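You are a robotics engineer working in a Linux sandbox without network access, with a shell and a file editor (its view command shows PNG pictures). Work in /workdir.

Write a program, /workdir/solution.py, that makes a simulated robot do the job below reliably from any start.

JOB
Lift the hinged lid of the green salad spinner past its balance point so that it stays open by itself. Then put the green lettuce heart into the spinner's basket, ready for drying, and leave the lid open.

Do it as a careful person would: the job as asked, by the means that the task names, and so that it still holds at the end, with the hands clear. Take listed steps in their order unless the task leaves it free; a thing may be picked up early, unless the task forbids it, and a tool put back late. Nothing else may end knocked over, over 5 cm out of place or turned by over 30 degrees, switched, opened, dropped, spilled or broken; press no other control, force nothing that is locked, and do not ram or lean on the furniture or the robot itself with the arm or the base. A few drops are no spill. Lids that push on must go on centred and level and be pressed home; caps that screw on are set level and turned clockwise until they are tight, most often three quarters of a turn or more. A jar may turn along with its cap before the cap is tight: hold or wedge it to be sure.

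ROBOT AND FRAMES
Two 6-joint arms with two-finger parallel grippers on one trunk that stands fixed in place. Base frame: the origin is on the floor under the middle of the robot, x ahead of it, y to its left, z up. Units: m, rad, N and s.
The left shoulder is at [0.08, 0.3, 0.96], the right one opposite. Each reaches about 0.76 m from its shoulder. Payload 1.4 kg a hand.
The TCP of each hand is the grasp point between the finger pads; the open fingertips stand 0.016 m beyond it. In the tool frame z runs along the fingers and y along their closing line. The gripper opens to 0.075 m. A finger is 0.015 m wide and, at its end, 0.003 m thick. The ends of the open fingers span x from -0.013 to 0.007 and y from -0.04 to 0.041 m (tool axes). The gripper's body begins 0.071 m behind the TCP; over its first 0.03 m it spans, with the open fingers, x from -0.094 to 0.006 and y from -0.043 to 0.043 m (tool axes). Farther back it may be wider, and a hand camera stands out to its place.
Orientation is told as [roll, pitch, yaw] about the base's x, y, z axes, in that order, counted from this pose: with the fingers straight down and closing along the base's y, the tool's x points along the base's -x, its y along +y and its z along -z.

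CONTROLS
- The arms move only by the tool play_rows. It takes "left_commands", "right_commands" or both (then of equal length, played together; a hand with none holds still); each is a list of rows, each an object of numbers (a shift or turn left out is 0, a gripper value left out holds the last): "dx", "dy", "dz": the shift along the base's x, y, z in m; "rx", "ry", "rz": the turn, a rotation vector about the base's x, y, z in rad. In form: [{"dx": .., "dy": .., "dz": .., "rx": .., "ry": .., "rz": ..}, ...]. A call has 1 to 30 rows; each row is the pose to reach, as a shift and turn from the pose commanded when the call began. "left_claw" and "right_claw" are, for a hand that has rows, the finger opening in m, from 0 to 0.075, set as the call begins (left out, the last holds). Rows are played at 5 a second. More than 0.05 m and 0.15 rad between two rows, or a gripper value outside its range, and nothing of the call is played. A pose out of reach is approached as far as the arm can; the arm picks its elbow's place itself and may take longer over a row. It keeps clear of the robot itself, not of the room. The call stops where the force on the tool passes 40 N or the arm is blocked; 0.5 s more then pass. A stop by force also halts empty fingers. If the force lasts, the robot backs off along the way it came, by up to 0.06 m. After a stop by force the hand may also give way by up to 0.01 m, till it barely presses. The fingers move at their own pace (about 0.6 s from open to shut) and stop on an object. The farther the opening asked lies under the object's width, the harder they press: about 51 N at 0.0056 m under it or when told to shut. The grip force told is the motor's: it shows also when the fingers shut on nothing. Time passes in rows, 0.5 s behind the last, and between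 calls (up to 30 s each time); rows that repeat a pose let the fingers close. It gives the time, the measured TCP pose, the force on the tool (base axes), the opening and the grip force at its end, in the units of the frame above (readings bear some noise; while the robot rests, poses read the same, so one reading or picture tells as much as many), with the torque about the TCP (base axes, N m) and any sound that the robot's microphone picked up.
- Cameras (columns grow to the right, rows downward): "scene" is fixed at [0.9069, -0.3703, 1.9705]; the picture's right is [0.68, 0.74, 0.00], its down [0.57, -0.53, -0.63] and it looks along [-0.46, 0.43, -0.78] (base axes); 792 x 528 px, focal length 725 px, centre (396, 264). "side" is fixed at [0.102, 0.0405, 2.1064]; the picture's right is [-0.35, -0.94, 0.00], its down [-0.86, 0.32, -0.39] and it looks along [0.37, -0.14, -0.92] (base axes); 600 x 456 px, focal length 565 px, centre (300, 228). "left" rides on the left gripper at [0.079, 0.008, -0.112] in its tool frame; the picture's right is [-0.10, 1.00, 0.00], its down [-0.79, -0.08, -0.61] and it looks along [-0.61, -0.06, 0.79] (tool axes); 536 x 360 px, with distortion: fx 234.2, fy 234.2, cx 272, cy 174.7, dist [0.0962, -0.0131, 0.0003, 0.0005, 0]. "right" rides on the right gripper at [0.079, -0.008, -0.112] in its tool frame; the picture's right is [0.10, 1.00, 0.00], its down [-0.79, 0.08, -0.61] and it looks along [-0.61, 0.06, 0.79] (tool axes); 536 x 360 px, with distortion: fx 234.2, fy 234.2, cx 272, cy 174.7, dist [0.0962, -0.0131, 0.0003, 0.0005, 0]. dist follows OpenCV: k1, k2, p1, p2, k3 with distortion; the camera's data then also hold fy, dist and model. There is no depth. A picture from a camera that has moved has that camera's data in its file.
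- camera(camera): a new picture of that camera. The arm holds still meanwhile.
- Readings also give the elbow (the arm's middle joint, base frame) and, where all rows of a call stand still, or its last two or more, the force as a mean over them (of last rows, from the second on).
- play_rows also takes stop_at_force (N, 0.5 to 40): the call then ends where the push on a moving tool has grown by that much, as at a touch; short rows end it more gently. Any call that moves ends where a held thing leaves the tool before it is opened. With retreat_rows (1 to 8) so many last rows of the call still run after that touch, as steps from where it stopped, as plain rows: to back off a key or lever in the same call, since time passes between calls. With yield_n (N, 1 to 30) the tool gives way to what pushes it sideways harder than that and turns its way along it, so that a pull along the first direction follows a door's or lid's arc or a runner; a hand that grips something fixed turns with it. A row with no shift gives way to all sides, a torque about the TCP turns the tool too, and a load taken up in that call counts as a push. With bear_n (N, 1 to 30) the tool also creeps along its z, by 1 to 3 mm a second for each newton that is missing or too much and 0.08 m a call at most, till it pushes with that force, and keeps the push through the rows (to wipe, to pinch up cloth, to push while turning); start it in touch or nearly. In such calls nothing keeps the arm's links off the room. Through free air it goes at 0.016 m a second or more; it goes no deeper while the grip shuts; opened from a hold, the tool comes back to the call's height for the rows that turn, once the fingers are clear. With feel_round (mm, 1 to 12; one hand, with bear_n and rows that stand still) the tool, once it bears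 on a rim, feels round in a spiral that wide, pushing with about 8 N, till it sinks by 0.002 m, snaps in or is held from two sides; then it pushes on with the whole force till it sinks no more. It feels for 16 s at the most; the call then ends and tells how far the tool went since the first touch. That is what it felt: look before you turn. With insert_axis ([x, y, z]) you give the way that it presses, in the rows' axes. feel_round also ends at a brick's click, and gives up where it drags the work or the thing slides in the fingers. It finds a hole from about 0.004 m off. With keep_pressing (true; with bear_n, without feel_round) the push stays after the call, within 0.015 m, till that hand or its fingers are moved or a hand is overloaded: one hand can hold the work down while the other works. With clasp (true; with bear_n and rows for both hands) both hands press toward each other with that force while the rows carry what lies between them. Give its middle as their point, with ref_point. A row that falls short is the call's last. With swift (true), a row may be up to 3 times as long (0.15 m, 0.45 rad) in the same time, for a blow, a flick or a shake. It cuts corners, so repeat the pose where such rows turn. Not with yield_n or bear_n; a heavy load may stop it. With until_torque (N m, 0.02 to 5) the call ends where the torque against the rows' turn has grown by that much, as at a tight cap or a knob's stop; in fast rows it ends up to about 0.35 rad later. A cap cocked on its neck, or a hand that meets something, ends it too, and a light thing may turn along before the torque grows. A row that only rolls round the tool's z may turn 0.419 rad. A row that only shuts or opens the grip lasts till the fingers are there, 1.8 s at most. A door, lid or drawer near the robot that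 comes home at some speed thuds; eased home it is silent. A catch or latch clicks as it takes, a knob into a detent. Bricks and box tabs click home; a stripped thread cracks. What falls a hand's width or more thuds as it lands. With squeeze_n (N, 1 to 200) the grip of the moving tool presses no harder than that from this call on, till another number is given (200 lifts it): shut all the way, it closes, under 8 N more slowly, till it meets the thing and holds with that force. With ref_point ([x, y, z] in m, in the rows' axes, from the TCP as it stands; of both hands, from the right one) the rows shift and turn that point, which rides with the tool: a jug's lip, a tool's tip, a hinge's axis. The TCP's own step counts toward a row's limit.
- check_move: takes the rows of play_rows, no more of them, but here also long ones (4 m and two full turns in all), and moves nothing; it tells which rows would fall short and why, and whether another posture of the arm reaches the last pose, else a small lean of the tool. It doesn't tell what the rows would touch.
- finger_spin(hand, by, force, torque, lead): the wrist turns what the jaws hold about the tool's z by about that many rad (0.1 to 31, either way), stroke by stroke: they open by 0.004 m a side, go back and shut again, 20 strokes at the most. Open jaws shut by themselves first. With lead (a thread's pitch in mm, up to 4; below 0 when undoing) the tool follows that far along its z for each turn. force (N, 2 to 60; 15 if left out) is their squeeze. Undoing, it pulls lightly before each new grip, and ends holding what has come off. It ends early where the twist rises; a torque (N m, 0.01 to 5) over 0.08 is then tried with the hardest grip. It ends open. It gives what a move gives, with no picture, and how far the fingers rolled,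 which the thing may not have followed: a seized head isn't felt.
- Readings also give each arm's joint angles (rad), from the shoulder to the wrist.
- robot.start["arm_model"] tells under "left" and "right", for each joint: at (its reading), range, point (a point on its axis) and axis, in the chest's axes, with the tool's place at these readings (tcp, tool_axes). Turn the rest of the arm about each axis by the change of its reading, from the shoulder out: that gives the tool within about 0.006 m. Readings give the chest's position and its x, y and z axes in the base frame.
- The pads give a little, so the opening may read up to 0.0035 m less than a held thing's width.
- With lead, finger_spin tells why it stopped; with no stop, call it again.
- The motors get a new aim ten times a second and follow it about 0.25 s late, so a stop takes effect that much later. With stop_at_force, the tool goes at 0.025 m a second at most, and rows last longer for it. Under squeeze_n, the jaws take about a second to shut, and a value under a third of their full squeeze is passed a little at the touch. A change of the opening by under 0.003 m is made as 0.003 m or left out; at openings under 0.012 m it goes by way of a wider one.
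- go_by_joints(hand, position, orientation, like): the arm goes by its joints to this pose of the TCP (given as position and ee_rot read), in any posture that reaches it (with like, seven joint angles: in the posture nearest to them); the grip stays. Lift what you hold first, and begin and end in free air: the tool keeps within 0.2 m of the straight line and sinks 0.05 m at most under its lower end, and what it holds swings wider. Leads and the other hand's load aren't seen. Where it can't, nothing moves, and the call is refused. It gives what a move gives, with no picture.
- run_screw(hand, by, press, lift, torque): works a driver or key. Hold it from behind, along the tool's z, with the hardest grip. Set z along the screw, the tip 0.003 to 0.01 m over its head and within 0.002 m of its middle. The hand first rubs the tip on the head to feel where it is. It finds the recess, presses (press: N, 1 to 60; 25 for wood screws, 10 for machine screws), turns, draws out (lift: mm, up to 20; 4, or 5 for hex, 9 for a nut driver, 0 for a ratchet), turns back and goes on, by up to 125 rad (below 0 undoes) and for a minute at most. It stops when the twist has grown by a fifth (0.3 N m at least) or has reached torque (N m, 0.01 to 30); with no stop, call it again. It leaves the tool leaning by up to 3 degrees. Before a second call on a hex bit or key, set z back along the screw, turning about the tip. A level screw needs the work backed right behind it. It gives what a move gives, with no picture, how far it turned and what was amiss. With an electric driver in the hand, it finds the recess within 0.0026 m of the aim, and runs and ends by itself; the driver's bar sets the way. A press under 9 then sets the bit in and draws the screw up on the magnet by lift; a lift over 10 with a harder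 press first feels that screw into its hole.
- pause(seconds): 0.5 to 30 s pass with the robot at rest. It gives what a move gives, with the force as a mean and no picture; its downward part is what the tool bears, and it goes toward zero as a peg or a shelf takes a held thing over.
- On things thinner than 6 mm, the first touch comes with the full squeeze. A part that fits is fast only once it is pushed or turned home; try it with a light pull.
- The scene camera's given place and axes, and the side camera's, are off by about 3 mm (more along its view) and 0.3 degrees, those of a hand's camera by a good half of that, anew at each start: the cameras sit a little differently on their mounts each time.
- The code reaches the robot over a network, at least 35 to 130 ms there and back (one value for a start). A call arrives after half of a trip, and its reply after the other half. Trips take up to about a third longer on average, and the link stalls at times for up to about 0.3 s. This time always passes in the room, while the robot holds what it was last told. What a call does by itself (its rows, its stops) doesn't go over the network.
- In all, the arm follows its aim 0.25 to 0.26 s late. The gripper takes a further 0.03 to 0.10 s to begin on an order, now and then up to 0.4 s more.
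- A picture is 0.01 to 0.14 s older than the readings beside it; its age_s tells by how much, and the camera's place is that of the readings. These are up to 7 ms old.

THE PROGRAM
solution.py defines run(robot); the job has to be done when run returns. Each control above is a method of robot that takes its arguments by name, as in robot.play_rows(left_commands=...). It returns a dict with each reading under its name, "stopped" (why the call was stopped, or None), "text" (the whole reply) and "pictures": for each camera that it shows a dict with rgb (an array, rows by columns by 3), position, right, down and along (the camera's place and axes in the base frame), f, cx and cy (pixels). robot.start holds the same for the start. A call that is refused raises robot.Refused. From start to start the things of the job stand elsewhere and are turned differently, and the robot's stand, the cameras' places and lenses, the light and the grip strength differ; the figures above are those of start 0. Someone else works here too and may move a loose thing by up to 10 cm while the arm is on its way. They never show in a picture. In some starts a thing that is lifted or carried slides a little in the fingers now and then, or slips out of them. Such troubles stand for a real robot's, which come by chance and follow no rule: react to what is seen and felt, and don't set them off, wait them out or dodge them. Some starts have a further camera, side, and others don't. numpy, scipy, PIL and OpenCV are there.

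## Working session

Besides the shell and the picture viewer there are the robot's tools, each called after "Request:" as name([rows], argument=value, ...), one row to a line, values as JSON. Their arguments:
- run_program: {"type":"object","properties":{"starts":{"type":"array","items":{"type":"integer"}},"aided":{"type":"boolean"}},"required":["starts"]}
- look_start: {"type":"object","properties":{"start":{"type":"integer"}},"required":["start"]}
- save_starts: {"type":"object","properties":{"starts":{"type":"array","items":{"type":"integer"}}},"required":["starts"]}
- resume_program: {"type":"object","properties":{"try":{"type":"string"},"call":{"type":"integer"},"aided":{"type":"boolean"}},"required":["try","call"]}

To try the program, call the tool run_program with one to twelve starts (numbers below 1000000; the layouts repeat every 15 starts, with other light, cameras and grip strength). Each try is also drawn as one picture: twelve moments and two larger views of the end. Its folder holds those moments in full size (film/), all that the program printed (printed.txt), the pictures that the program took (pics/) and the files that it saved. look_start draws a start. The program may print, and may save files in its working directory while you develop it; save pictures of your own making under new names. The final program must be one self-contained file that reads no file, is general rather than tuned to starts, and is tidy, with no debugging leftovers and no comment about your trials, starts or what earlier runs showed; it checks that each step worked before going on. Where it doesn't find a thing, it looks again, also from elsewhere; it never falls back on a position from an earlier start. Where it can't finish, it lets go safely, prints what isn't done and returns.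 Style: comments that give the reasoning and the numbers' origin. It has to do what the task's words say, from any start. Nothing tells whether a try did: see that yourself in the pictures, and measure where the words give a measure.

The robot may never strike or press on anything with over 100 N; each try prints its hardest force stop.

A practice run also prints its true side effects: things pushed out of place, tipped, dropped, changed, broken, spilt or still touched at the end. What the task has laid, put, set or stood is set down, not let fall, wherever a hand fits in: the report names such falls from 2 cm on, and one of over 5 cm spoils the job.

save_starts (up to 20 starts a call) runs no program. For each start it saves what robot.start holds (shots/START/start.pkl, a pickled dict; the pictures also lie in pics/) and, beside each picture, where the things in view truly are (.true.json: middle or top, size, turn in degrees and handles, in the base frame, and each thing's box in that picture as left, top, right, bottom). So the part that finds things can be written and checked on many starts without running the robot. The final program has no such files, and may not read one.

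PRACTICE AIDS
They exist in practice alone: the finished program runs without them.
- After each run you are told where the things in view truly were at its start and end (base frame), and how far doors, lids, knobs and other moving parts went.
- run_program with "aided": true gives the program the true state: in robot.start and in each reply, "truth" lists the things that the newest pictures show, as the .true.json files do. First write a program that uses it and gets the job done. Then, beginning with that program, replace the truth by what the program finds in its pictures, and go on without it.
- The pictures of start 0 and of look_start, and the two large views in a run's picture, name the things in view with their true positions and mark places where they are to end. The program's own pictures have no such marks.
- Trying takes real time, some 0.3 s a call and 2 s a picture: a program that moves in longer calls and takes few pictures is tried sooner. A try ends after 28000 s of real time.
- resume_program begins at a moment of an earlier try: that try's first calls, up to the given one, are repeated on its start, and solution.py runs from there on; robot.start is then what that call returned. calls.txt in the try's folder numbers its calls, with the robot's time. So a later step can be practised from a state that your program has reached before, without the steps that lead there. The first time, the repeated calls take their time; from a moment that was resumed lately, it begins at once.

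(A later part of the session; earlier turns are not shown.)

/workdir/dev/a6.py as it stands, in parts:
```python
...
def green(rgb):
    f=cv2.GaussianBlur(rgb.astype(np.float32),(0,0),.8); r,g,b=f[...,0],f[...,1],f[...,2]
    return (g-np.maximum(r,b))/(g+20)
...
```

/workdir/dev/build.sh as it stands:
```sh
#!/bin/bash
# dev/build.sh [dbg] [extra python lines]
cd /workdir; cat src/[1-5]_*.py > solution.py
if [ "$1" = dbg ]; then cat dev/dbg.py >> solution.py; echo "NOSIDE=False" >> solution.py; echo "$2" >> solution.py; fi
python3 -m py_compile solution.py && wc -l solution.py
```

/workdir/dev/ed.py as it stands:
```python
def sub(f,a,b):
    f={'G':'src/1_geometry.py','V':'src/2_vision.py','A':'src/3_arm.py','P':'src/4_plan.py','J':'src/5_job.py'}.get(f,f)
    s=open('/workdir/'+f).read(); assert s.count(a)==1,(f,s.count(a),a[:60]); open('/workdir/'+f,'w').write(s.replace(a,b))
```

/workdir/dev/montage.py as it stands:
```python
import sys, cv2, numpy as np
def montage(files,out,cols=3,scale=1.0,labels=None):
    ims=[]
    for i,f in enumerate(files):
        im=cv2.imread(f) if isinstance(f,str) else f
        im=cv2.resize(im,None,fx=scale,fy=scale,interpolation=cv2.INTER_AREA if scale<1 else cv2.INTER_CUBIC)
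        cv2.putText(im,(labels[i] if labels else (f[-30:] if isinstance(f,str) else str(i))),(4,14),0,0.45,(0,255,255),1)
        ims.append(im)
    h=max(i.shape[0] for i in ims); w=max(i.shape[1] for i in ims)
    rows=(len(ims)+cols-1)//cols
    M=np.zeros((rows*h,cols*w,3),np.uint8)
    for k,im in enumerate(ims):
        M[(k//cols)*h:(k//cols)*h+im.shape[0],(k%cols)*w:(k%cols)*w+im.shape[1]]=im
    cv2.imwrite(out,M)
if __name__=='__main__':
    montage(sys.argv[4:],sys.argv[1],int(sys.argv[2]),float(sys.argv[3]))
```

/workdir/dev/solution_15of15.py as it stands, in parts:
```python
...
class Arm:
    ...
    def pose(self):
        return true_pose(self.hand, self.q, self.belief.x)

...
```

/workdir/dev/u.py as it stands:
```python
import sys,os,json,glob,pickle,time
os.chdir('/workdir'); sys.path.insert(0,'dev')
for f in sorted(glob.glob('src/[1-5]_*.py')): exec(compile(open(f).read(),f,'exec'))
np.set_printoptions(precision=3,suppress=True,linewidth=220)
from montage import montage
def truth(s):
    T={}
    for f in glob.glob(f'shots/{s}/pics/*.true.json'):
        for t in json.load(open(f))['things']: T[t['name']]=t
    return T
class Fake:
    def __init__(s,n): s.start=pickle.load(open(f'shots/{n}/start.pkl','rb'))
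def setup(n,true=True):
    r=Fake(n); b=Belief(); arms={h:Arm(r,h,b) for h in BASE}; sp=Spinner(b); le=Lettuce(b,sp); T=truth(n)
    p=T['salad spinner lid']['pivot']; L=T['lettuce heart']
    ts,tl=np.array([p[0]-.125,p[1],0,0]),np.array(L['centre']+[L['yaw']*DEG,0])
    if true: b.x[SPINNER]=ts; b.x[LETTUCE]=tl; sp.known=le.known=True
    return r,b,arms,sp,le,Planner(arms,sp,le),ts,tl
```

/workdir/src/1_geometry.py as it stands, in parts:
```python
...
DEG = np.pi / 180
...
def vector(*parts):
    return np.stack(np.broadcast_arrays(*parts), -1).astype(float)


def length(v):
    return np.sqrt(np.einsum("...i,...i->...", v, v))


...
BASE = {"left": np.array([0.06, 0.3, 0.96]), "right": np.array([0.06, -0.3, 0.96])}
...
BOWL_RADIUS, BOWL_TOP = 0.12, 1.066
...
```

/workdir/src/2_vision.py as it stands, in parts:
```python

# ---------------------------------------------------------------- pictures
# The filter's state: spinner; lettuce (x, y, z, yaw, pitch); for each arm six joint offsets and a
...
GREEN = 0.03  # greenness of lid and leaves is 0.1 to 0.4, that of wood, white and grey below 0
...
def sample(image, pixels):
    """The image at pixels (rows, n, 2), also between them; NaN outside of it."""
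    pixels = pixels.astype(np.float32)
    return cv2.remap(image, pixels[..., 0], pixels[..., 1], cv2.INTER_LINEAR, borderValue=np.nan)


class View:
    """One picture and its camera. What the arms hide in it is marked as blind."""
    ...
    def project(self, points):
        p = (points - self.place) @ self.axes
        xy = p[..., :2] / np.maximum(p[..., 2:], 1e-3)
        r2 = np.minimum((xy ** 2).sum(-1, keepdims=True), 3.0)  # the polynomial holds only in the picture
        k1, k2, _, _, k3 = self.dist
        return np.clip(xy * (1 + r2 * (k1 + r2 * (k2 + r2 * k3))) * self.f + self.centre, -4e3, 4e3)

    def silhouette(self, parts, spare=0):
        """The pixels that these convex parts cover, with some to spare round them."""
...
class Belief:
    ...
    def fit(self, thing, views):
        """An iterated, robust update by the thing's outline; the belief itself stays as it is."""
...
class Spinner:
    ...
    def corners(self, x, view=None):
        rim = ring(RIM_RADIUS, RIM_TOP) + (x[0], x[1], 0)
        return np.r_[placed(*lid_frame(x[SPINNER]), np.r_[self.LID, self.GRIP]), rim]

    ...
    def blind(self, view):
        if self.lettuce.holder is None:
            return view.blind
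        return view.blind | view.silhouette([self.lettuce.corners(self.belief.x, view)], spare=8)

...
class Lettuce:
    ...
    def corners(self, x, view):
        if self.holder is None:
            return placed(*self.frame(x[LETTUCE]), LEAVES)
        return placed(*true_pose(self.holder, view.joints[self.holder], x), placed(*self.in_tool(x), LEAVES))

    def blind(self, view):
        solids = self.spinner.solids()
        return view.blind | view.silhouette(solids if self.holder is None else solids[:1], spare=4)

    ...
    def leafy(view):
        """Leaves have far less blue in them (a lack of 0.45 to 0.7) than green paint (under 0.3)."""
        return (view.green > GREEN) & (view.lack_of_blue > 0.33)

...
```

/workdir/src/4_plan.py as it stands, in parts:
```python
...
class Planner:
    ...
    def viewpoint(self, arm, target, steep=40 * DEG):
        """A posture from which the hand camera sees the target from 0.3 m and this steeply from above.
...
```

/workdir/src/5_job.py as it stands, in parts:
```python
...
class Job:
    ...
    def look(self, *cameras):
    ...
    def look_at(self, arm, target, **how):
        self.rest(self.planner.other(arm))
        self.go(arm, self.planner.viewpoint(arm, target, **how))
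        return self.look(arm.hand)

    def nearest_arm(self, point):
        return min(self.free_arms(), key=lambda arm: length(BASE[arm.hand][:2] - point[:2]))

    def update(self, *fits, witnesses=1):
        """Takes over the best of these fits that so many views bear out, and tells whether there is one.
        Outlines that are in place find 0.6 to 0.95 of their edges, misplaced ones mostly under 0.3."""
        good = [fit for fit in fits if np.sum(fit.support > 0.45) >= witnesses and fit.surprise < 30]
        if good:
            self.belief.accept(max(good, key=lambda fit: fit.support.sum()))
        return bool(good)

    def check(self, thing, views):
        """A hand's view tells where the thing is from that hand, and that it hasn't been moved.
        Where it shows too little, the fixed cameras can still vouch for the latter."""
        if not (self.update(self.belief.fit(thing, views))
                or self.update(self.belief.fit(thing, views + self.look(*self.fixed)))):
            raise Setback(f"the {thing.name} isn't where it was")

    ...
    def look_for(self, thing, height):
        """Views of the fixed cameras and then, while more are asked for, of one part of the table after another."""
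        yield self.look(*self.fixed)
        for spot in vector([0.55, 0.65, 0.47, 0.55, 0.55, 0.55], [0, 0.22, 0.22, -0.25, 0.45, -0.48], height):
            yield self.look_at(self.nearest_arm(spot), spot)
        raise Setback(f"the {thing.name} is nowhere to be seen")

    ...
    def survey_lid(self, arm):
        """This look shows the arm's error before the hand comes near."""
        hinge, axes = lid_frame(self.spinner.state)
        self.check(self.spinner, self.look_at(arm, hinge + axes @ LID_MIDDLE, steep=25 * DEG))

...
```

```bash
cd /workdir && cat > dev/g1.py <<'E'
from u import *
# how washed out is the lid in the fixed cameras, over all saved starts
ns=sorted(int(n) for n in os.listdir('shots')); tiles=[]
for n in ns:
    r,b,arms,sp,le,pl,ts,tl=setup(n); out=[]
    for name in('scene','side'):
        if name not in r.start['pictures']: out.append('--'); continue
        p=r.start['pictures'][name]; v=View(name,p,arms,b.x); rgb=np.asarray(p['rgb'])
        m=cv2.erode(v.silhouette([sp.corners(b.x)[:64]]),np.ones((5,5),np.uint8))>0
        m&=v.blind==0
        ml=(cv2.erode(v.silhouette([le.corners(b.x,v)]),np.ones((5,5),np.uint8))>0)&(v.blind==0)
        out.append('%s green %.2f rgb %s let %.2f'%(name,(v.green[m]>GREEN).mean(),np.median(rgb[m],0),le.leafy(v)[ml].mean() if ml.any() else -1))
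        if (v.green[m]>GREEN).mean()<0.9: out[-1]+=' <<<'
        if name=='scene' and n>=197: 
            t=cv2.resize(rgb[:,:,::-1],(198,132),interpolation=cv2.INTER_AREA); cv2.putText(t,str(n),(2,12),0,.45,(255,0,0),1); tiles.append(t)
    print(n,' | '.join(out))
cv2.imwrite('dev/t.png',np.vstack([np.hstack(tiles[i:i+8]+[tiles[0]*0]*(8-len(tiles[i:i+8]))) for i in range(0,len(tiles),8)]))
E
cd dev && python3 g1.py
```

```text
0 scene green 0.99 rgb [151. 225. 127.] let 0.96 | side green 1.00 rgb [151. 216. 126.] let 0.97
1 scene green 0.99 rgb [124. 194. 100.] let 0.85 | side green 1.00 rgb [113. 154.  93.] let 0.97
2 scene green 1.00 rgb [167. 249. 133.] let 0.99 | side green 1.00 rgb [187. 218. 151.] let 0.92
3 scene green 0.98 rgb [146. 216. 114.] let 0.78 | side green 1.00 rgb [135. 209. 106.] let 0.94
4 scene green 1.00 rgb [177. 253. 142.] let 0.92 | side green 1.00 rgb [194. 235. 155.] let 0.98
5 scene green 0.99 rgb [156. 242. 127.] let 0.83 | side green 0.93 rgb [212. 249. 166.] let 0.95
6 scene green 1.00 rgb [194. 255. 149.] let 0.80 | side green 1.00 rgb [173. 239. 147.] let 0.97
7 scene green 0.99 rgb [174. 242. 142.] let 0.95 | side green 1.00 rgb [159. 219. 133.] let 0.98
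8 scene green 0.99 rgb [153. 225. 109.] let 0.81 | side green 1.00 rgb [157. 205. 127.] let 0.96
9 scene green 1.00 rgb [171. 240. 133.] let 0.95 | side green 1.00 rgb [165. 214. 130.] let 0.96
10 scene green 0.93 rgb [177. 225. 136.] let 0.94 | side green 1.00 rgb [175. 238. 148.] let 0.97
11 scene green 0.94 rgb [164. 214. 130.] let 0.92 | side green 1.00 rgb [184. 236. 159.] let 0.94
12 scene green 1.00 rgb [124. 202. 101.] let 0.88 | side green 1.00 rgb [137. 180. 115.] let 0.97
13 scene green 0.99 rgb [155. 231. 117.] let 0.90 | side green 1.00 rgb [170. 223. 134.] let 0.92
14 scene green 1.00 rgb [162. 229. 128.] let 0.93 | side green 1.00 rgb [171. 221. 133.] let 0.94
15 scene green 0.98 rgb [130. 201.  99.] let 0.80 | side green 1.00 rgb [146. 194. 114.] let 0.95
16 scene green 0.87 rgb [162. 250. 138.] let 0.87 <<< | side green 0.93 rgb [188. 248. 162.] let 0.95
17 scene green 0.99 rgb [158. 237. 122.] let 0.97 | side green 1.00 rgb [155. 207. 121.] let 0.97
18 scene green 1.00 rgb [128. 212. 108.] let 0.92 | side green 1.00 rgb [178. 238. 156.] let 0.99
19 scene green 0.92 rgb [201. 255. 159.] let 0.87 | side green 0.96 rgb [186. 247. 152.] let 0.98
197 scene green 0.04 rgb [255. 255. 254.] let 0.92 <<< | side green 0.29 rgb [253. 255. 201.] let 0.92 <<<
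300 scene green 0.99 rgb [159. 228. 131.] let 0.89 | side green 1.00 rgb [169. 224. 139.] let 0.97
301 scene green 1.00 rgb [131. 199. 103.] let 0.96 | side green 1.00 rgb [134. 183. 107.] let 0.96
302 scene green 1.00 rgb [163. 246. 134.] let 0.93 | side green 1.00 rgb [167. 230. 143.] let 0.94
303 scene green 1.00 rgb [163. 227. 123.] let 0.90 | side green 1.00 rgb [146. 229. 112.] let 0.96
304 scene green 0.99 rgb [141. 225. 116.] let 0.85 | side green 1.00 rgb [149. 189. 110.] let 0.97
305 scene green 1.00 rgb [146. 222. 121.] let 0.96 | side green 1.00 rgb [144. 196. 119.] let 0.98
306 scene green 1.00 rgb [163. 240. 138.] let 0.80 | side green 1.00 rgb [172. 230. 142.] let 0.98
307 scene green 0.99 rgb [133. 190. 100.] let 0.83 | side green 1.00 rgb [132. 200. 120.] let 0.97
308 scene green 1.00 rgb [145. 203. 104.] let 0.92 | side green 1.00 rgb [170. 216. 136.] let 0.84
309 scene green 1.00 rgb [174. 252. 139.] let 0.96 | side green 1.00 rgb [192. 236. 157.] let 0.92
310 scene green 1.00 rgb [161. 243. 129.] let 0.90 | side green 1.00 rgb [162. 209. 137.] let 0.96
311 scene green 1.00 rgb [125. 189.  92.] let 0.90 | side green 1.00 rgb [162. 207. 127.] let 0.97
312 scene green 0.98 rgb [148. 212. 109.] let 0.73 | side green 1.00 rgb [162. 205. 131.] let 0.93
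313 scene green 0.98 rgb [142. 204.  97.] let 0.81 | side green 1.00 rgb [161. 199. 117.] let 0.89
314 scene green 1.00 rgb [146. 217. 113.] let 0.86 | side green 1.00 rgb [149. 198. 115.] let 0.99
315 scene green 1.00 rgb [121. 194.  98.] let 0.95 | side green 1.00 rgb [131. 185. 104.] let 0.94
316 scene green 0.99 rgb [175. 253. 135.] let 0.87 | side green 0.96 rgb [189. 253. 153.] let 0.97
317 scene green 1.00 rgb [135. 206. 104.] let 0.92 | side green 1.00 rgb [152. 207. 122.] let 0.98
318 scene green 1.00 rgb [142. 206. 120.] let 0.95 | side green 1.00 rgb [141. 193. 117.] let 0.89
319 scene green 1.00 rgb [154. 229. 131.] let 0.97 | side green 1.00 rgb [168. 240. 154.] let 0.97
320 scene green 1.00 rgb [163. 230. 129.] let 0.92 | side green 1.00 rgb [171. 218. 136.] let 0.94
321 scene green 1.00 rgb [138. 220. 111.] let 0.91 | side green 1.00 rgb [156. 199. 131.] let 0.98
322 scene green 0.98 rgb [164. 239. 129.] let 0.86 | side green 1.00 rgb [171. 235. 138.] let 0.99
323 scene green 0.99 rgb [152. 223. 109.] let 0.84 | side green 1.00 rgb [175. 218. 142.] let 0.98
324 scene green 0.99 rgb [143. 224. 114.] let 0.86 | side green 0.99 rgb [167. 222. 141.] let 0.84
325 scene green 1.00 rgb [133. 203. 112.] let 0.90 | side green 1.00 rgb [149. 197. 130.] let 0.95
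326 scene green 1.00 rgb [131. 201. 103.] let 0.88 | side green 0.99 rgb [164. 221. 140.] let 0.96
327 scene green 1.00 rgb [134. 204. 102.] let 0.92 | side green 1.00 rgb [134. 172. 102.] let 0.93
328 scene green 1.00 rgb [153. 232. 122.] let 0.93 | side green 1.00 rgb [158. 212. 128.] let 0.94
329 scene green 0.99 rgb [156. 227. 120.] let 0.87 | side green 1.00 rgb [160. 214. 126.] let 0.97
330 scene green 1.00 rgb [120. 199.  96.] let 0.79 | side green 1.00 rgb [135. 194. 118.] let 0.95
331 scene green 1.00 rgb [120. 192. 103.] let 0.89 | side green 1.00 rgb [134. 195. 118.] let 0.97
332 scene green 0.99 rgb [138. 209. 107.] let 0.91 | side green 1.00 rgb [146. 204. 128.] let 0.99
333 scene green 1.00 rgb [167. 230. 128.] let 0.91 | side green 1.00 rgb [159. 212. 128.] let 0.95
334 scene green 1.00 rgb [149. 217. 119.] let 0.95 | side green 1.00 rgb [156. 204. 117.] let 0.91
335 scene green 0.98 rgb [113. 183.  90.] let 0.94 | side green 0.94 rgb [166. 195. 106.] let 0.79
336 scene green 1.00 rgb [128. 199. 100.] let 0.84 | side green 1.00 rgb [142. 200. 121.] let 0.99
337 scene green 1.00 rgb [142. 208. 110.] let 0.91 | side green 1.00 rgb [168. 222. 136.] let 0.96
338 scene green 1.00 rgb [157. 242. 127.] let 0.91 | side green 1.00 rgb [173.  233.  152.5] let 0.97
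339 scene green 1.00 rgb [141. 224. 113.] let 0.87 | side green 1.00 rgb [151. 213. 118.] let 0.97
340 scene green 1.00 rgb [162. 237. 126.] let 0.89 | side green 1.00 rgb [160. 212. 128.] let 0.92
341 scene green 1.00 rgb [164. 244. 131.] let 0.95 | side green 0.99 rgb [186. 241. 148.] let 0.98
342 scene green 0.99 rgb [137. 202. 106.] let 0.91 | side green 1.00 rgb [141. 189. 111.] let 0.89
343 scene green 1.00 rgb [129. 197. 102.] let 0.97 | side green 1.00 rgb [166. 213. 128.] let 0.94
344 scene green 1.00 rgb [128. 193. 103.] let 0.93 | side green 1.00 rgb [133. 180. 102.] let 0.97
345 scene green 0.99 rgb [155. 246. 134.] let 0.86 | side green 1.00 rgb [167. 222. 142.] let 0.95
346 scene green 1.00 rgb [171. 237. 138.] let 0.94 | side green 1.00 rgb [180.5 235.  143. ] let 0.92
347 scene green 0.99 rgb [137. 208. 110.] let 0.87 | side green 1.00 rgb [153. 205. 114.] let 0.91
348 scene green 0.92 rgb [121. 201. 102.] let 0.93 | side green 1.00 rgb [143. 200. 127.] let 0.87
349 scene green 0.98 rgb [140. 201. 102.] let 0.79 | side green 1.00 rgb [145. 202. 117.] let 1.00
350 scene green 0.96 rgb [131. 188.  99.] let 0.84 | side green 1.00 rgb [169. 244. 147.] let 0.98
351 scene green 1.00 rgb [163. 236. 128.] let 0.96 | side green 0.88 rgb [198. 254. 157.] let 0.93 <<<
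352 scene green 1.00 rgb [115. 184.  88.] let 0.94 | side green 1.00 rgb [147. 189. 114.] let 0.91
353 scene green 1.00 rgb [148. 215. 123.] let 0.96 | side green 1.00 rgb [156. 205. 132.] let 0.98
354 scene green 1.00 rgb [164. 239. 127.] let 0.94 | side green 1.00 rgb [162. 224. 130.] let 0.96
355 scene green 1.00 rgb [158. 227. 123.] let 0.89 | side green 1.00 rgb [165. 214. 135.] let 0.97
356 scene green 1.00 rgb [154. 221. 105.] let 0.79 | side green 1.00 rgb [153. 198. 124.] let 0.95
357 scene green 1.00 rgb [137. 214. 103.] let 0.87 | side green 0.99 rgb [165. 214. 135.] let 0.86
358 scene green 0.99 rgb [135. 209. 110.] let 0.87 | side green 0.96 rgb [199. 237. 155.] let 0.94
```

View /workdir/dev/t.png

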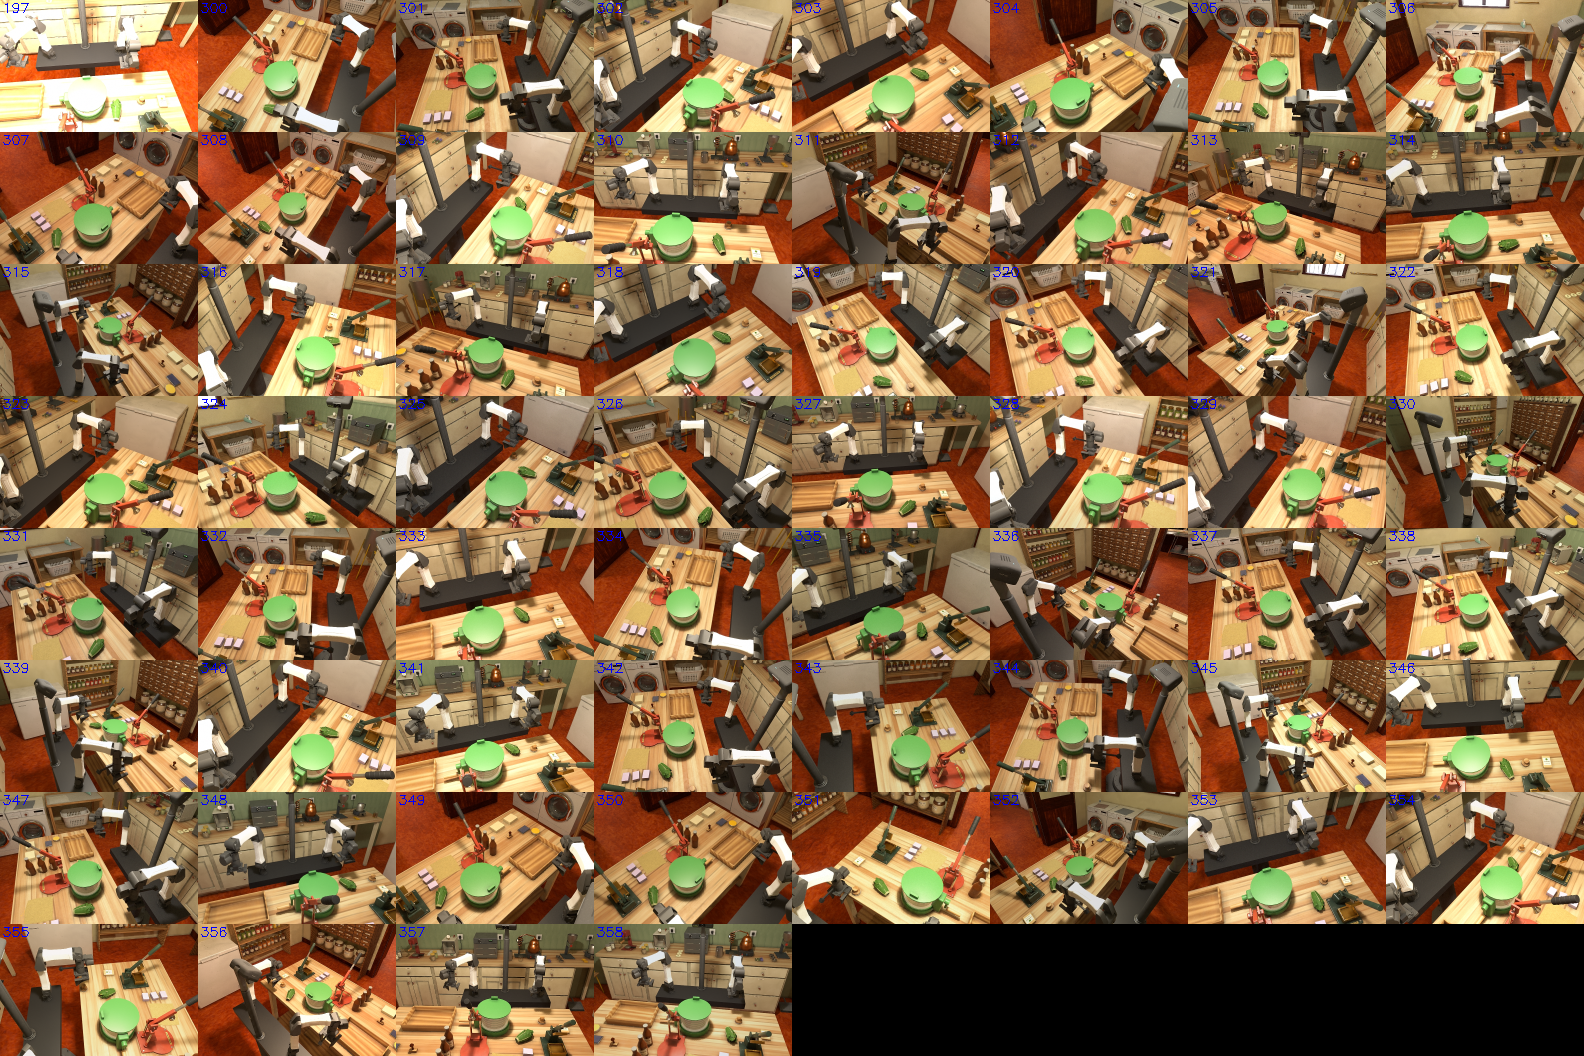

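```bash
cd /workdir && cat dev/r.py; rm -rf dev/src_028; cp -r src dev/src_028
```

```text
# offline replay helpers: R(run) gives records; mk(run,i) a View with belief
import sys,pickle,glob,types,numpy as np,cv2
src=''.join(open(f).read() for f in sorted(glob.glob('/workdir/src/[1-5]_*.py')))
exec(compile(src,'sol','exec'),globals())
np.set_printoptions(precision=3,suppress=True,linewidth=200)
_c={}
def R(run):
    if run not in _c: _c[run]=pickle.load(open(f'/workdir/runs/{run}/rec.pkl','rb'))
    return _c[run]
def mk(run,i):
    D=R(run); r=D['rec'][i]; b=Belief(); b.x,b.cov=r['x'].copy(),r['cov'].copy(); arms={}
    for h in BASE:
        a=Arm.__new__(Arm); a.hand,a.belief,a.mount=h,b,D['mount'][h]; a.q,a.gap=r['q'][h]; arms[h]=a
    sp=Spinner(b); sp.known=True; le=Lettuce(b,sp); le.holder,le.gripped_at=r['holder'],r['at']
    rgb=cv2.imdecode(r['png'],1); v=View(r['name'],dict(r['picture'],rgb=rgb),arms,b.x); v.rgb=rgb
    return types.SimpleNamespace(b=b,sp=sp,le=le,v=v,arms=arms,pl=Planner(arms,sp,le))
def overlay(thing,view,xs,scale=1,gain=1):
    im=cv2.resize(np.clip(view.rgb[:,:,::-1]*float(gain),0,255).astype(np.uint8),None,fx=scale,fy=scale,interpolation=cv2.INTER_CUBIC)
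    for x,col in zip(xs,((255,255,0),(255,0,255))):
        view.aim(x); c=thing.corners(x,view)
        for kind,mix,nr in thing.contours(view,c,x):
            for u in (view.project(mix@c)+.5)*scale-.5: cv2.circle(im,(int(u[0]*8),int(u[1]*8)),8,col,-1,cv2.LINE_AA,3)
    return im
```

```bash
cd /workdir && cat > dev/g2.py <<'E'
from u import *
r,b,arms,sp,le,pl,ts,tl=setup(197); sp.known=False
for h in BASE: arms[h].q=np.array([0.45*np.sign(BASE[h][1]),-0.45,1.45,1.3,0,0])
for steep in (40,25,15):
  for h,spot in (('left',(.55,.03)),('right',(.55,-.03)),('right',(.55,-.25)),('left',(.65,.22)),('left',(.47,.22))):
    a=arms[h]; q0=a.q; a.q=pl.viewpoint(a,vector(*spot,BOWL_TOP),steep=steep*DEG); v=View(h,r.start['pictures'][h],arms,b.x); out=[]
    for y in (-.2,-.1,0,.05,.15):
        x=b.x.copy(); x[1]=y; px=v.project(sp.corners(x)[32:64]); out.append((sample(v.blind.astype(np.float32),px[None])[0]==0).mean())
    print(steep,h,spot,'cam',v.place,'dist %.2f'%length(v.place-vector(*spot,BOWL_TOP)),'tcp',a.pose()[0],np.round(out,2)); a.q=q0
E
cd dev && python3 g2.py
```

```text
40 left (0.55, 0.03) cam [0.388 0.205 1.264] dist 0.31 tcp [0.443 0.094 1.206] [0.84 0.75 0.72 0.59 0.38]
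40 right (0.55, -0.03) cam [ 0.319 -0.079  1.252] dist 0.30 tcp [ 0.449 -0.08   1.205] [0.53 0.75 0.59 0.56 0.38]
40 right (0.55, -0.25) cam [ 0.32  -0.215  1.25 ] dist 0.30 tcp [ 0.446 -0.252  1.207] [0.59 0.41 0.19 0.   0.  ]
40 left (0.65, 0.22) cam [0.437 0.332 1.259] dist 0.31 tcp [0.53  0.246 1.206] [0.   0.19 0.47 0.66 0.78]
40 left (0.47, 0.22) cam [0.261 0.318 1.25 ] dist 0.30 tcp [0.364 0.242 1.201] [0.25 0.44 0.56 0.66 0.84]
25 left (0.55, 0.03) cam [0.315 0.16  1.2  ] dist 0.30 tcp [0.43  0.087 1.185] [1.   1.   1.   0.81 0.56]
25 right (0.55, -0.03) cam [ 0.314 -0.16   1.199] dist 0.30 tcp [ 0.431 -0.087  1.184] [0.44 0.69 1.   1.   1.  ]
25 right (0.55, -0.25) cam [ 0.298 -0.276  1.227] dist 0.30 tcp [ 0.431 -0.254  1.197] [0.88 0.91 0.66 0.59 0.41]
25 left (0.65, 0.22) cam [0.373 0.271 1.196] dist 0.31 tcp [0.506 0.241 1.185] [0.25 0.38 0.5  0.53 0.56]
25 left (0.47, 0.22) cam [0.206 0.272 1.199] dist 0.30 tcp [0.338 0.238 1.184] [0.69 1.   1.   1.   1.  ]
15 left (0.55, 0.03) cam [0.316 0.159 1.202] dist 0.30 tcp [0.431 0.087 1.186] [1.   1.   1.   0.81 0.56]
15 right (0.55, -0.03) cam [ 0.315 -0.159  1.201] dist 0.30 tcp [ 0.432 -0.086  1.185] [0.44 0.69 1.   1.   1.  ]
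15 right (0.55, -0.25) cam [ 0.288 -0.277  1.21 ] dist 0.30 tcp [ 0.423 -0.255  1.189] [0.97 0.91 0.66 0.59 0.44]
15 left (0.65, 0.22) cam [0.379 0.255 1.192] dist 0.30 tcp [0.513 0.231 1.181] [0.16 0.34 0.5  0.5  0.53]
15 left (0.47, 0.22) cam [0.218 0.269 1.221] dist 0.30 tcp [0.348 0.236 1.195] [0.69 1.   0.94 0.94 1.  ]
```

```bash
cd /workdir && cat > dev/e9.py <<'E'
from ed import sub
sub('V','''        glare = green > 240  # pale wood may be overexposed, and then has no colour to tell it by
        self.wood = glare | (red''','''        self.glare = green > 240  # pale wood, or even the lid, may be overexposed and lose its colour
        self.wood = self.glare | (red''')
sub('V','''        1 is perfect; what is hidden counts neither for nor against."""
        votes = np.where(blind > 0, np.nan, mask).astype(np.float32)''','''        1 is perfect; what is hidden or lost in glare counts neither for nor against."""
        votes = np.where((blind > 0) | self.glare & ~mask, np.nan, mask).astype(np.float32)''')
sub('J','''    def look_for(self, thing, height):
        """Views of the fixed cameras and then, while more are asked for, of one part of the table after another."""
        yield self.look(*self.fixed)
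        for spot in vector([0.55, 0.65, 0.47, 0.55, 0.55, 0.55], [0, 0.22, 0.22, -0.25, 0.45, -0.48], height):
            yield self.look_at(self.nearest_arm(spot), spot)
''','''    def look_for(self, thing, height, **how):
        """Views of the fixed cameras and then, while more are asked for, of one part of the table after
        another, beginning with its middle from either side."""
        yield self.look(*self.fixed)
        for x, y in (0.55, 0.03), (0.55, -0.03), (0.47, 0.22), (0.65, 0.22), (0.55, -0.25), (0.55, 0.45), (0.55, -0.48):
            spot = vector(x, y, height)
            yield self.look_at(self.nearest_arm(spot), spot, **how)
''')
sub('J','''self.look_for(self.spinner, BOWL_TOP):''','''self.look_for(self.spinner, BOWL_TOP, steep=SHALLOW):''')
sub('J','''LID_MIDDLE, steep=25 * DEG))''','''LID_MIDDLE, steep=SHALLOW))''')
sub('J','''ATTEMPTS = 8
''','''SHALLOW = 25 * DEG                        # seen from no steeper, the whole lid fits in a hand's picture
ATTEMPTS = 8
''')
sub('J','''        self.check(self.spinner, self.look(*self.fixed))

    # The lettuce''','''        if not self.update(self.belief.fit(self.spinner, self.look(*self.fixed))):
            self.survey_lid(arm)

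    # The lettuce''')
E
cd dev && python3 e9.py && cd .. && dev/build.sh dbg && awk 'length>120' src/*.py
```

```text
1734 solution.py
```

Request:
run_program(starts=[197])

```text
start 197: the program ran to its end; ended at 214 s after 110 calls; force stops 0; side effects: none; picture: runs/032_start197/film.png
truly, at the start (base frame, m): salad spinner lid middle [0.545, 0.0, 1.072], turned to -0.0 degrees (shut 0.0, open 100.0); lettuce heart middle [0.618, 0.183, 0.931], turned 171.0 degrees; felt waxing pad middle [0.564, 0.37, 0.925], turned 97.0 degrees; market tray middle [0.5, -0.5, 0.93], turned 90.0 degrees; comfrey packet middle [0.58, 0.52, 0.909], turned 86.0 degrees; spinner basket middle [0.55, 0.0, 0.986], turned to 0.0 degrees (shut 0.0, open 360.0); salad spinner middle [0.55, -0.015, 0.983], turned -90.0 degrees; salad spinner crank middle [0.55, -0.195, 0.977], turned to 0.0 degrees (shut 0.0, open 360.0)
truly, at the end (base frame, m): salad spinner lid middle [0.691, -0.003, 1.2], turned to 97.7 degrees (shut 0.0, open 100.0); lettuce heart middle [0.584, 0.0, 0.985], turned -92.0 degrees; spinner basket top [0.547, 0.001, 0.954], turned -92.0 degrees; market tray middle [0.5, -0.5, 0.93], turned 90.0 degrees; felt waxing pad middle [0.564, 0.37, 0.925], turned 97.0 degrees; salad spinner crank middle [0.542, -0.194, 0.977], turned to -0.2 degrees (shut 0.0, open 360.0); comfrey packet middle [0.58, 0.52, 0.909], turned 86.0 degrees
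truly, parts that move: salad spinner lid turns from 0 (shut) to 100 (open) degrees: -0 at the start, -0 to 97.7 on the way, 97.7 at the end; spinner basket turns from 0 (shut) to 360 (open) degrees: 0 at the start, 0 to 0 on the way, 0 at the end; salad spinner crank turns from 0 (shut) to 360 (open) degrees: 0 at the start, -0.2 to 0 on the way, -0.2 at the end; bottle capper lever turns from 0 (shut) to 53 (open) degrees: -0 at the start, -0 to -0 on the way, -0 at the end; soap press lever turns from 0 (shut) to 53 (open) degrees: -0 at the start, -0 to -0 on the way, -0 at the end; spinner basket turns from 0 (shut) to 360 (open) degrees: 0 at the start, 0 to 0 on the way, 0 at the end; spinner basket turns from 0 (shut) to 360 (open) degrees: 0 at the start, -0.6 to 0 on the way, -0.6 at the end
The lid stands open.
The lettuce lies in the basket.
```

```bash
cd /workdir && grep -v "    play" runs/032_start197/log.txt | cut -c1-210; ls runs/032_start197/fits 2>/dev/null | head -3; ls runs/032_start197
```

```text
clear_hands []
find_spinner []
  fit 1 salad s [('scene', 0), ('side', 1), ('left', 2)] sup [0.1  0.38 0.86] sur 9 [560.6  -2.1   0.3  -0. ] d [-9.4 12.9  0.3 -0. ]  hand [ 10.7   5.9 -13.2] off [ 0.1  0.1  0.4  3.7  1.  -2.6]
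  fit 2 salad s [('scene', 0), ('side', 1), ('left', 2)] sup [0.12 0.38 0.86] sur 9 [555.9  -1.8   0.6   0.2] d [-14.1  13.2   0.6  -9.8]  hand [  7.2   6.1 -12.9] off [-0.1  0.1  0.3  4.   0.9 -2.6]
  fit 3 salad s [('scene', 0), ('side', 1), ('left', 2)] sup [0.09 0.39 0.76] sur 11 [552.6  -5.6  -9.3   0.2] d [12.6  9.4  5.7 -9.8]  hand [  5.2   3.7 -12.9] off [-0.3  0.2  0.3  3.8  0.6 -2.9]
  fit 4 salad s [('scene', 0), ('side', 1), ('left', 2)] sup [0.09 0.4  0.74] sur 6 [554.2   0.4  13.1   1.1] d [-0.8  0.4 -1.9 -8.9]  hand [  7.3   6.8 -11.6] off [-0.   0.1  0.4  4.1  0.7 -1.9]
  fit 5 salad s [('scene', 0), ('side', 1), ('left', 2), ('right', 3)] sup [0.13 0.38 0.87 0.73] sur 8 [553.3  -3.    0.1   0.1] d [-1.7 12.   0.1  0.1]  hand [  5.1   6.2 -13.3] off [-0.2  0.1  0.2  4.   0.6 -
  fit 6 salad s [('scene', 0), ('side', 1), ('left', 2), ('right', 3)] sup [0.11 0.38 0.85 0.73] sur 10 [552.8  -2.7   0.2   0.3] d [-2.2 12.3  0.2 -9.7]  hand [  5.2   5.9 -12.9] off [-0.2  0.1  0.3  4.   0.7 
  fit 7 salad s [('scene', 0), ('side', 1), ('left', 2), ('right', 3)] sup [0.09 0.41 0.73 0.59] sur 10 [553.3  -4.1 -13.8   0.2] d [-1.7 10.9  1.2 -9.8]  hand [  5.5   4.7 -13.1] off [-0.2  0.1  0.3  3.9  0.7 
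  fit 8 salad s [('scene', 0), ('side', 1), ('left', 2), ('right', 3)] sup [0.09 0.4  0.74 0.57] sur 10 [552.6  -0.7  10.4   0.8] d [-2.4 -0.7 -4.6 -9.2]  hand [  5.6   7.2 -11.9] off [-0.1  0.1  0.3  4.2  0.6 
  fit 9 salad s [('scene', 0), ('side', 1), ('left', 2), ('right', 3)] sup [0.11 0.38 0.87 0.73] sur 0 [553.3  -2.8   0.1   0.1] d [-0.   0.2  0.1  0.1]  hand [-0.1  0.2  0.2] off [-0.2  0.1  0.2  4.   0.7 -3. 
  fit 10 salad s [('scene', 0), ('side', 1), ('left', 2), ('right', 3)] sup [0.11 0.39 0.87 0.73] sur 0 [553.3  -2.9   0.1   0.1] d [0.  0.1 0.1 0.1]  hand [-0.   0.2  0.2] off [-0.2  0.1  0.2  4.   0.7 -3. ] h
put_back []
open_lid []
   plan_opening right cost 0.3 [1.359 1.309] 1.9s
   plan_opening left cost 0.5 [-0.054  0.052 -0.871  1.662 -0.049  0.007 -0.814  1.863 -1.744] 1.9s
survey_lid ['left']
  fit 11 salad s [('left', 4)] sup [0.85] sur 0 [553.3  -2.9   0.1   0.1] d [-0.  0.  0.  0.]  hand [ 0.1 -0.3 -0.1] off [-0.2  0.1  0.2  4.   0.6 -3.2]
survey_lid ['right']
  fit 12 salad s [('right', 5)] sup [0.72] sur 0 [553.3  -2.8   0.1   0.1] d [0. 0. 0. 0.]  hand [ 0.   0.5 -0.4] off [-0.3  0.1 -0.  -0.8  0.3 -3.1]
take_handle ['']
  fit 13 salad s [('right', 6)] sup [0.84] sur 1 [553.3  -3.   -0.1   0.1] d [-0.1 -0.1 -0.2  0. ]  hand [-0.3 -1.5  0.7] off [-0.2  0.   0.1 -0.8  0.1 -3.1]
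  fit 14 salad s [('right', 7)] sup [0.88] sur 1 [553.2  -3.1  -0.2   0.1] d [-0.  -0.2 -0.1  0. ]  hand [-0.5  0.7  0.1] off [-0.1  0.   0.1 -0.8 -0.1 -3.3]
raise_lid ['']
reach_under_lid ['']
  fit 15 salad s [('left', 8)] sup [0.33] sur 0 [552.9  -3.7  -0.   28.7] d [-0.4 -0.5  0.1 -1.3]  hand [0.5 0.7 1.5] off [-0.1  0.1  0.2  3.8  0.5 -3.4]
  fit 16 salad s [('left', 8), ('scene', 9), ('side', 10)] sup [0.33 0.22 0.91] sur 1 [552.6  -2.6   0.6  28.8] d [-0.7  0.6  0.7 -1.2]  hand [0.9 0.9 1.4] off [-0.2  0.1  0.2  3.9  0.6 -3.3]
  fit 17 salad s [('left', 11)] sup [0.32] sur 0 [552.5  -2.5   0.6  28.9] d [-0.1  0.   0.1  0.1]  hand [ 0.8 -0.5 -0.4] off [-0.2  0.1 -0.   4.   0.7 -3.3]
  fit 18 salad s [('left', 11), ('scene', 12), ('side', 13)] sup [0.32 0.27 0.89] sur 0 [552.5  -2.4   0.7  28.9] d [-0.1  0.1  0.2  0.1]  hand [ 0.4 -0.3 -0.2] off [-0.2  0.2  0.   4.   0.7 -3.3]
let_go_of_handle ['right']
push_lid_over ['']
  fit 19 salad s [('left', 14), ('scene', 15), ('side', 16)] sup [0.51 0.28 0.74] sur 2 [551.5  -3.3   0.4  93.6] d [-1.  -0.9 -0.3 -2.4]  hand [-3.  -0.8 -0.4] off [-0.3  0.2  0.1  4.   0.8 -3.5]
  fit 20 salad s [('left', 17), ('scene', 18), ('side', 19)] sup [0.59 0.31 0.64] sur 2 [548.9  -3.   -0.8  98.7] d [-2.6  0.3 -1.2 -1.3]  hand [ 0.3 -0.1  0.3] off [-0.3  0.2  0.1  4.2  1.  -3.5]
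  fit 21 salad s [('scene', 20), ('side', 21)] sup [0.27 0.53] sur 1 [548.6  -1.8  -1.6  99.3] d [-0.4  1.3 -0.8  0.6] 
locate_lettuce []
  fit 22 lettuce [('scene', 22), ('side', 23)] sup [0.74 0.85] sur 2 [618.5 181.1 931.  170.7  -0.3] d [ 8.5 -8.9 -0.   5.7 -0.3] 
  fit 23 lettuce [('scene', 22), ('side', 23)] sup [0.62 0.61] sur 1 [611.  184.2 931.  353.7  -0.2] d [ 1.  -5.8  0.   8.7 -0.2] 
  fit 24 lettuce [('scene', 22), ('side', 23), ('left', 24)] sup [0.76 0.87 0.77] sur 2 [617.8 181.4 930.7 171.3  -0.9] d [ 7.8 -8.6 -0.3  6.3 -0.9]  hand [1.4 0.1 1.2] off [-0.3  0.2  0.1  3.8  1.  -3.5]
  fit 25 lettuce [('scene', 22), ('side', 23), ('left', 24)] sup [0.58 0.55 0.53] sur 1 [608.8 183.7 930.4 350.3   0.3] d [-1.2 -6.3 -0.6  5.3  0.3]  hand [2.5 0.2 1. ] off [-0.3  0.3  0.2  3.7  1.1 -3.4]
   plan_picking left cost 13.4 [-0.003  0.553  0.262  0.018  3.142  0.606 -0.193 -0.731 -0.001  0.01   0.026  0.015  0.667] 3.1s
   plan_placing left cost 1.7 [ 0.581 -0.129 -1.477  0.038  0.002  0.001  0.016  0.615] 1.1s
      held [-9. -0. 10.] [-0.77  0.    0.64] margin 0.10 room 13 let 7 sink 14
   plan_placing right cost 2.3 [ 0.632  0.075  1.4    0.037 -0.005  0.002  0.016  0.607] 1.2s
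      held [-9. -0. 10.] [-0.77  0.    0.64] margin 0.10 room 12 let 7 sink 14
   plan_turning left cost 3.5 [-0.012  0.541  0.085  0.371  3.142  0.456  0.255  1.331 -0.012  0.628 -0.036  0.165  0.   ] 5.5s
pick ['']
  fit 26 lettuce [('left', 25)] sup [0.8] sur 1 [617.7 181.2 931.1 171.   -1.5] d [-0.1 -0.2  0.4 -0.3 -0.6]  hand [ 0.6  0.4 -1.5] off [-0.3  0.2  0.2  3.7  1.  -3.6]
  fit 27 lettuce [('left', 26)] sup [0.6] sur 0 [617.5 181.2 931.  170.   -1.5] d [-0.2  0.  -0.1 -1.1 -0. ]  hand [0.3 0.1 0.4] off [-0.3  0.2  0.2  3.7  1.  -3.6]
  fit 28 lettuce [('left', 27)] sup [0.47] sur 0 [617.5 181.1 931.1 169.7  -1.5] d [-0.  -0.2  0.  -0.3  0.1]  hand [ 0.   0.2 -0.2] off [-0.3  0.2  0.2  3.7  1.  -3.6]
lay_on_table ['', '']
  fit 29 lettuce [('left', 28)] sup [0.16] sur 2 [618.7 183.7 931.2 167.6   2.2] d [ 1.2  2.6  0.1 -2.   3.7]  hand [ 0.  0. -0.] off [-0.3  0.2  0.2  3.7  1.  -3.6]
  fit 30 lettuce [('left', 28)] sup [0.16] sur 2 [618.3 185.9 940.8 171.5 -81.3] d [-0.9  5.1 -2.1  1.8 -9.8]  hand [-0. -0.  0.] off [-0.3  0.2  0.2  3.7  1.  -3.6]
  fit 31 lettuce [('left', 28)] sup [0.16] sur 3 [620.6 184.3 930.5 165.6 -30.3] d [ 4.1  3.  -6.8 -4.   6.2]  hand [ 0. -0. -0.] off [-0.3  0.2  0.2  3.7  1.  -3.6]
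  fit 32 lettuce [('left', 28)] sup [0.27] sur 3 [620.3 182.6 935.8 166.9  15.5] d [ 2.8  1.5  4.7 -2.7 17. ]  hand [ 0. -0. -0.] off [-0.3  0.2  0.2  3.7  1.  -3.6]
  fit 33 lettuce [('left', 28)] sup [0.36] sur 1 [624.3 177.9 925.7 174.1  38.4] d [ 2.5 -2.4 -0.9  4.5  4.9]  hand [ 0. -0.  0.] off [-0.3  0.2  0.2  3.7  1.  -3.6]
  fit 34 lettuce [('left', 28)] sup [0.29] sur 2 [628.3 178.9 917.4 171.7  59.1] d [ 0.4 -0.3 -8.1  2.1 -9.4]  hand [-0. -0.  0.] off [-0.3  0.2  0.2  3.7  1.  -3.6]
let_go_of_lettuce ['left']
locate_lettuce []
  fit 35 lettuce [('scene', 29), ('side', 30)] sup [0.87 0.67] sur 1 [459.5 251.2 929.9  73.4  -0.3] d [ 9.5  1.2 -1.1 -1.6 -0.3] 
  fit 36 lettuce [('scene', 29), ('side', 30)] sup [0.64 0.57] sur 2 [461.4 260.2 931.  253.8  -0. ] d [11.4 10.2  0.  -1.2 -0. ] 
  fit 37 lettuce [('scene', 29), ('side', 30), ('left', 31)] sup [0.96 0.79 0.49] sur 3 [459.8 252.8 929.7  71.9  -1.6] d [-10.2  -7.2  -1.3  -3.1  -1.6]  hand [ 1.6 -1.1  1.4] off [-0.2  0.3  0.2  3.4  0.8 -3.
  fit 38 lettuce [('scene', 29), ('side', 30), ('left', 31)] sup [0.61 0.62 0.36] sur 1 [461.7 261.  930.9 251.7   0.9] d [-8.3  1.  -0.1 -3.3  0.9]  hand [ 1.7 -0.3 -0.2] off [-0.3  0.2  0.2  3.5  0.9 -3.4]
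   plan_picking left cost 2.5 [-0.017  0.634 -0.085  0.119  0.     0.568 -0.002  1.301  0.007 -0.034  0.001  0.016  0.535] 5.2s
pick ['']
  fit 39 lettuce [('left', 32)] sup [0.67] sur 2 [459.8 252.9 930.2  72.   -2.2] d [ 0.   0.1  0.5  0.1 -0.6]  hand [ 1.5 -1.3 -3.6] off [-0.2  0.2  0.1  2.9  0.4 -3.2]
  fit 40 lettuce [('left', 33)] sup [0.67] sur 0 [459.5 253.1 930.2  72.5  -2.5] d [-0.3  0.2 -0.   0.4 -0.3]  hand [ 0.3 -0.3  0. ] off [-0.2  0.2  0.1  3.   0.3 -3.3]
  fit 41 lettuce [('left', 34)] sup [0.64] sur 0 [459.4 253.4 930.1  72.7  -2.6] d [-0.2  0.3 -0.1  0.2 -0.1]  hand [-0.1 -0.6  0.4] off [-0.2  0.2  0.1  3.   0.3 -3.3]
lay_in_basket []
  fit 42 lettuce [('left', 35)] sup [0.7] sur 0 [459.2 253.7 929.4  73.   -1.4] d [-0.1  0.3 -0.7  0.3  1.2]  hand [-0. -0.  0.] off [-0.2  0.2  0.1  3.   0.3 -3.3]
   plan_placing left cost 1.1 [ 0.572 -0.034 -1.286  0.032  0.006  0.001  0.015  0.674] 0.9s
      held [-15.  -0.  13.] [-0.82 -0.    0.57] margin 0.10 room 13 let 8 sink 10
  fit 43 lettuce [('left', 36)] sup [0.83] sur 0 [459.2 253.9 928.8  73.2  -0.5] d [-0.1  0.2 -0.7  0.2  0.9]  hand [ 0.  0. -0.] off [-0.2  0.2  0.1  3.   0.3 -3.3]
  fit 44 salad s [('left', 36)] sup [0.69] sur 2 [547.8  -0.6  -1.6  99.2] d [ 0.2 -0.   0.  -0.1]  hand [ 0.1  3.6 -5.6] off [-0.2  0.3  0.1  3.8  0.6 -2.6]
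   plan_placing left cost 1.0 [ 0.581 -0.013 -1.262  0.034  0.008  0.001  0.015  0.638] 0.3s
      held [-14.   0.  14.] [-0.81  0.    0.58] margin 0.10 room 14 let 8 sink 10
  fit 45 lettuce [('left', 37)] sup [0.59] sur 1 [460.1 255.6 930.3  75.1   0.1] d [1.  1.7 1.5 2.  0.6]  hand [0. 0. 0.] off [-0.2  0.3  0.1  3.8  0.6 -2.6]
  fit 46 salad s [('left', 37)] sup [0.68] sur 1 [547.7  -0.4  -1.6  99.2] d [-0.   0.2 -0.1  0. ]  hand [ 0.3 -1.7 -1.1] off [-0.1  0.2  0.1  3.6  0.9 -2.8]
   plan_placing left cost 0.7 [ 0.576 -0.015 -1.257  0.032  0.008  0.001  0.015  0.654] 0.3s
      held [-17.  -0.  14.] [-0.81  0.04  0.59] margin 0.10 room 15 let 9 sink 10
let_go_of_lettuce ['left']
look_into_basket []
  fit 47 salad s [('right', 38)] sup [0.74] sur 2 [547.3   0.2  -0.8  97.4] d [-0.4  0.6  0.8 -1.8]  hand [ 1.  -1.2 -0.8] off [-0.   0.1  0.1 -0.7 -0.3 -3.6]
  share right 0.84
  fit 48 salad s [('left', 39)] sup [0.71] sur 1 [547.4   0.6  -0.5  97.5] d [0.1 0.4 0.3 0.1]  hand [-0.4 -0.1 -0.8] off [-0.1  0.2  0.1  3.8  0.9 -3.2]
  on_end None lying/standing [0.11, 0.34]
put_back []
clear_hands []
001_sal_left.jpg
001_sal_scene.jpg
001_sal_side.jpg
calls.txt
film
film.png
fits
log.txt
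pics
printed.txt
rec.pkl
solution.py
```

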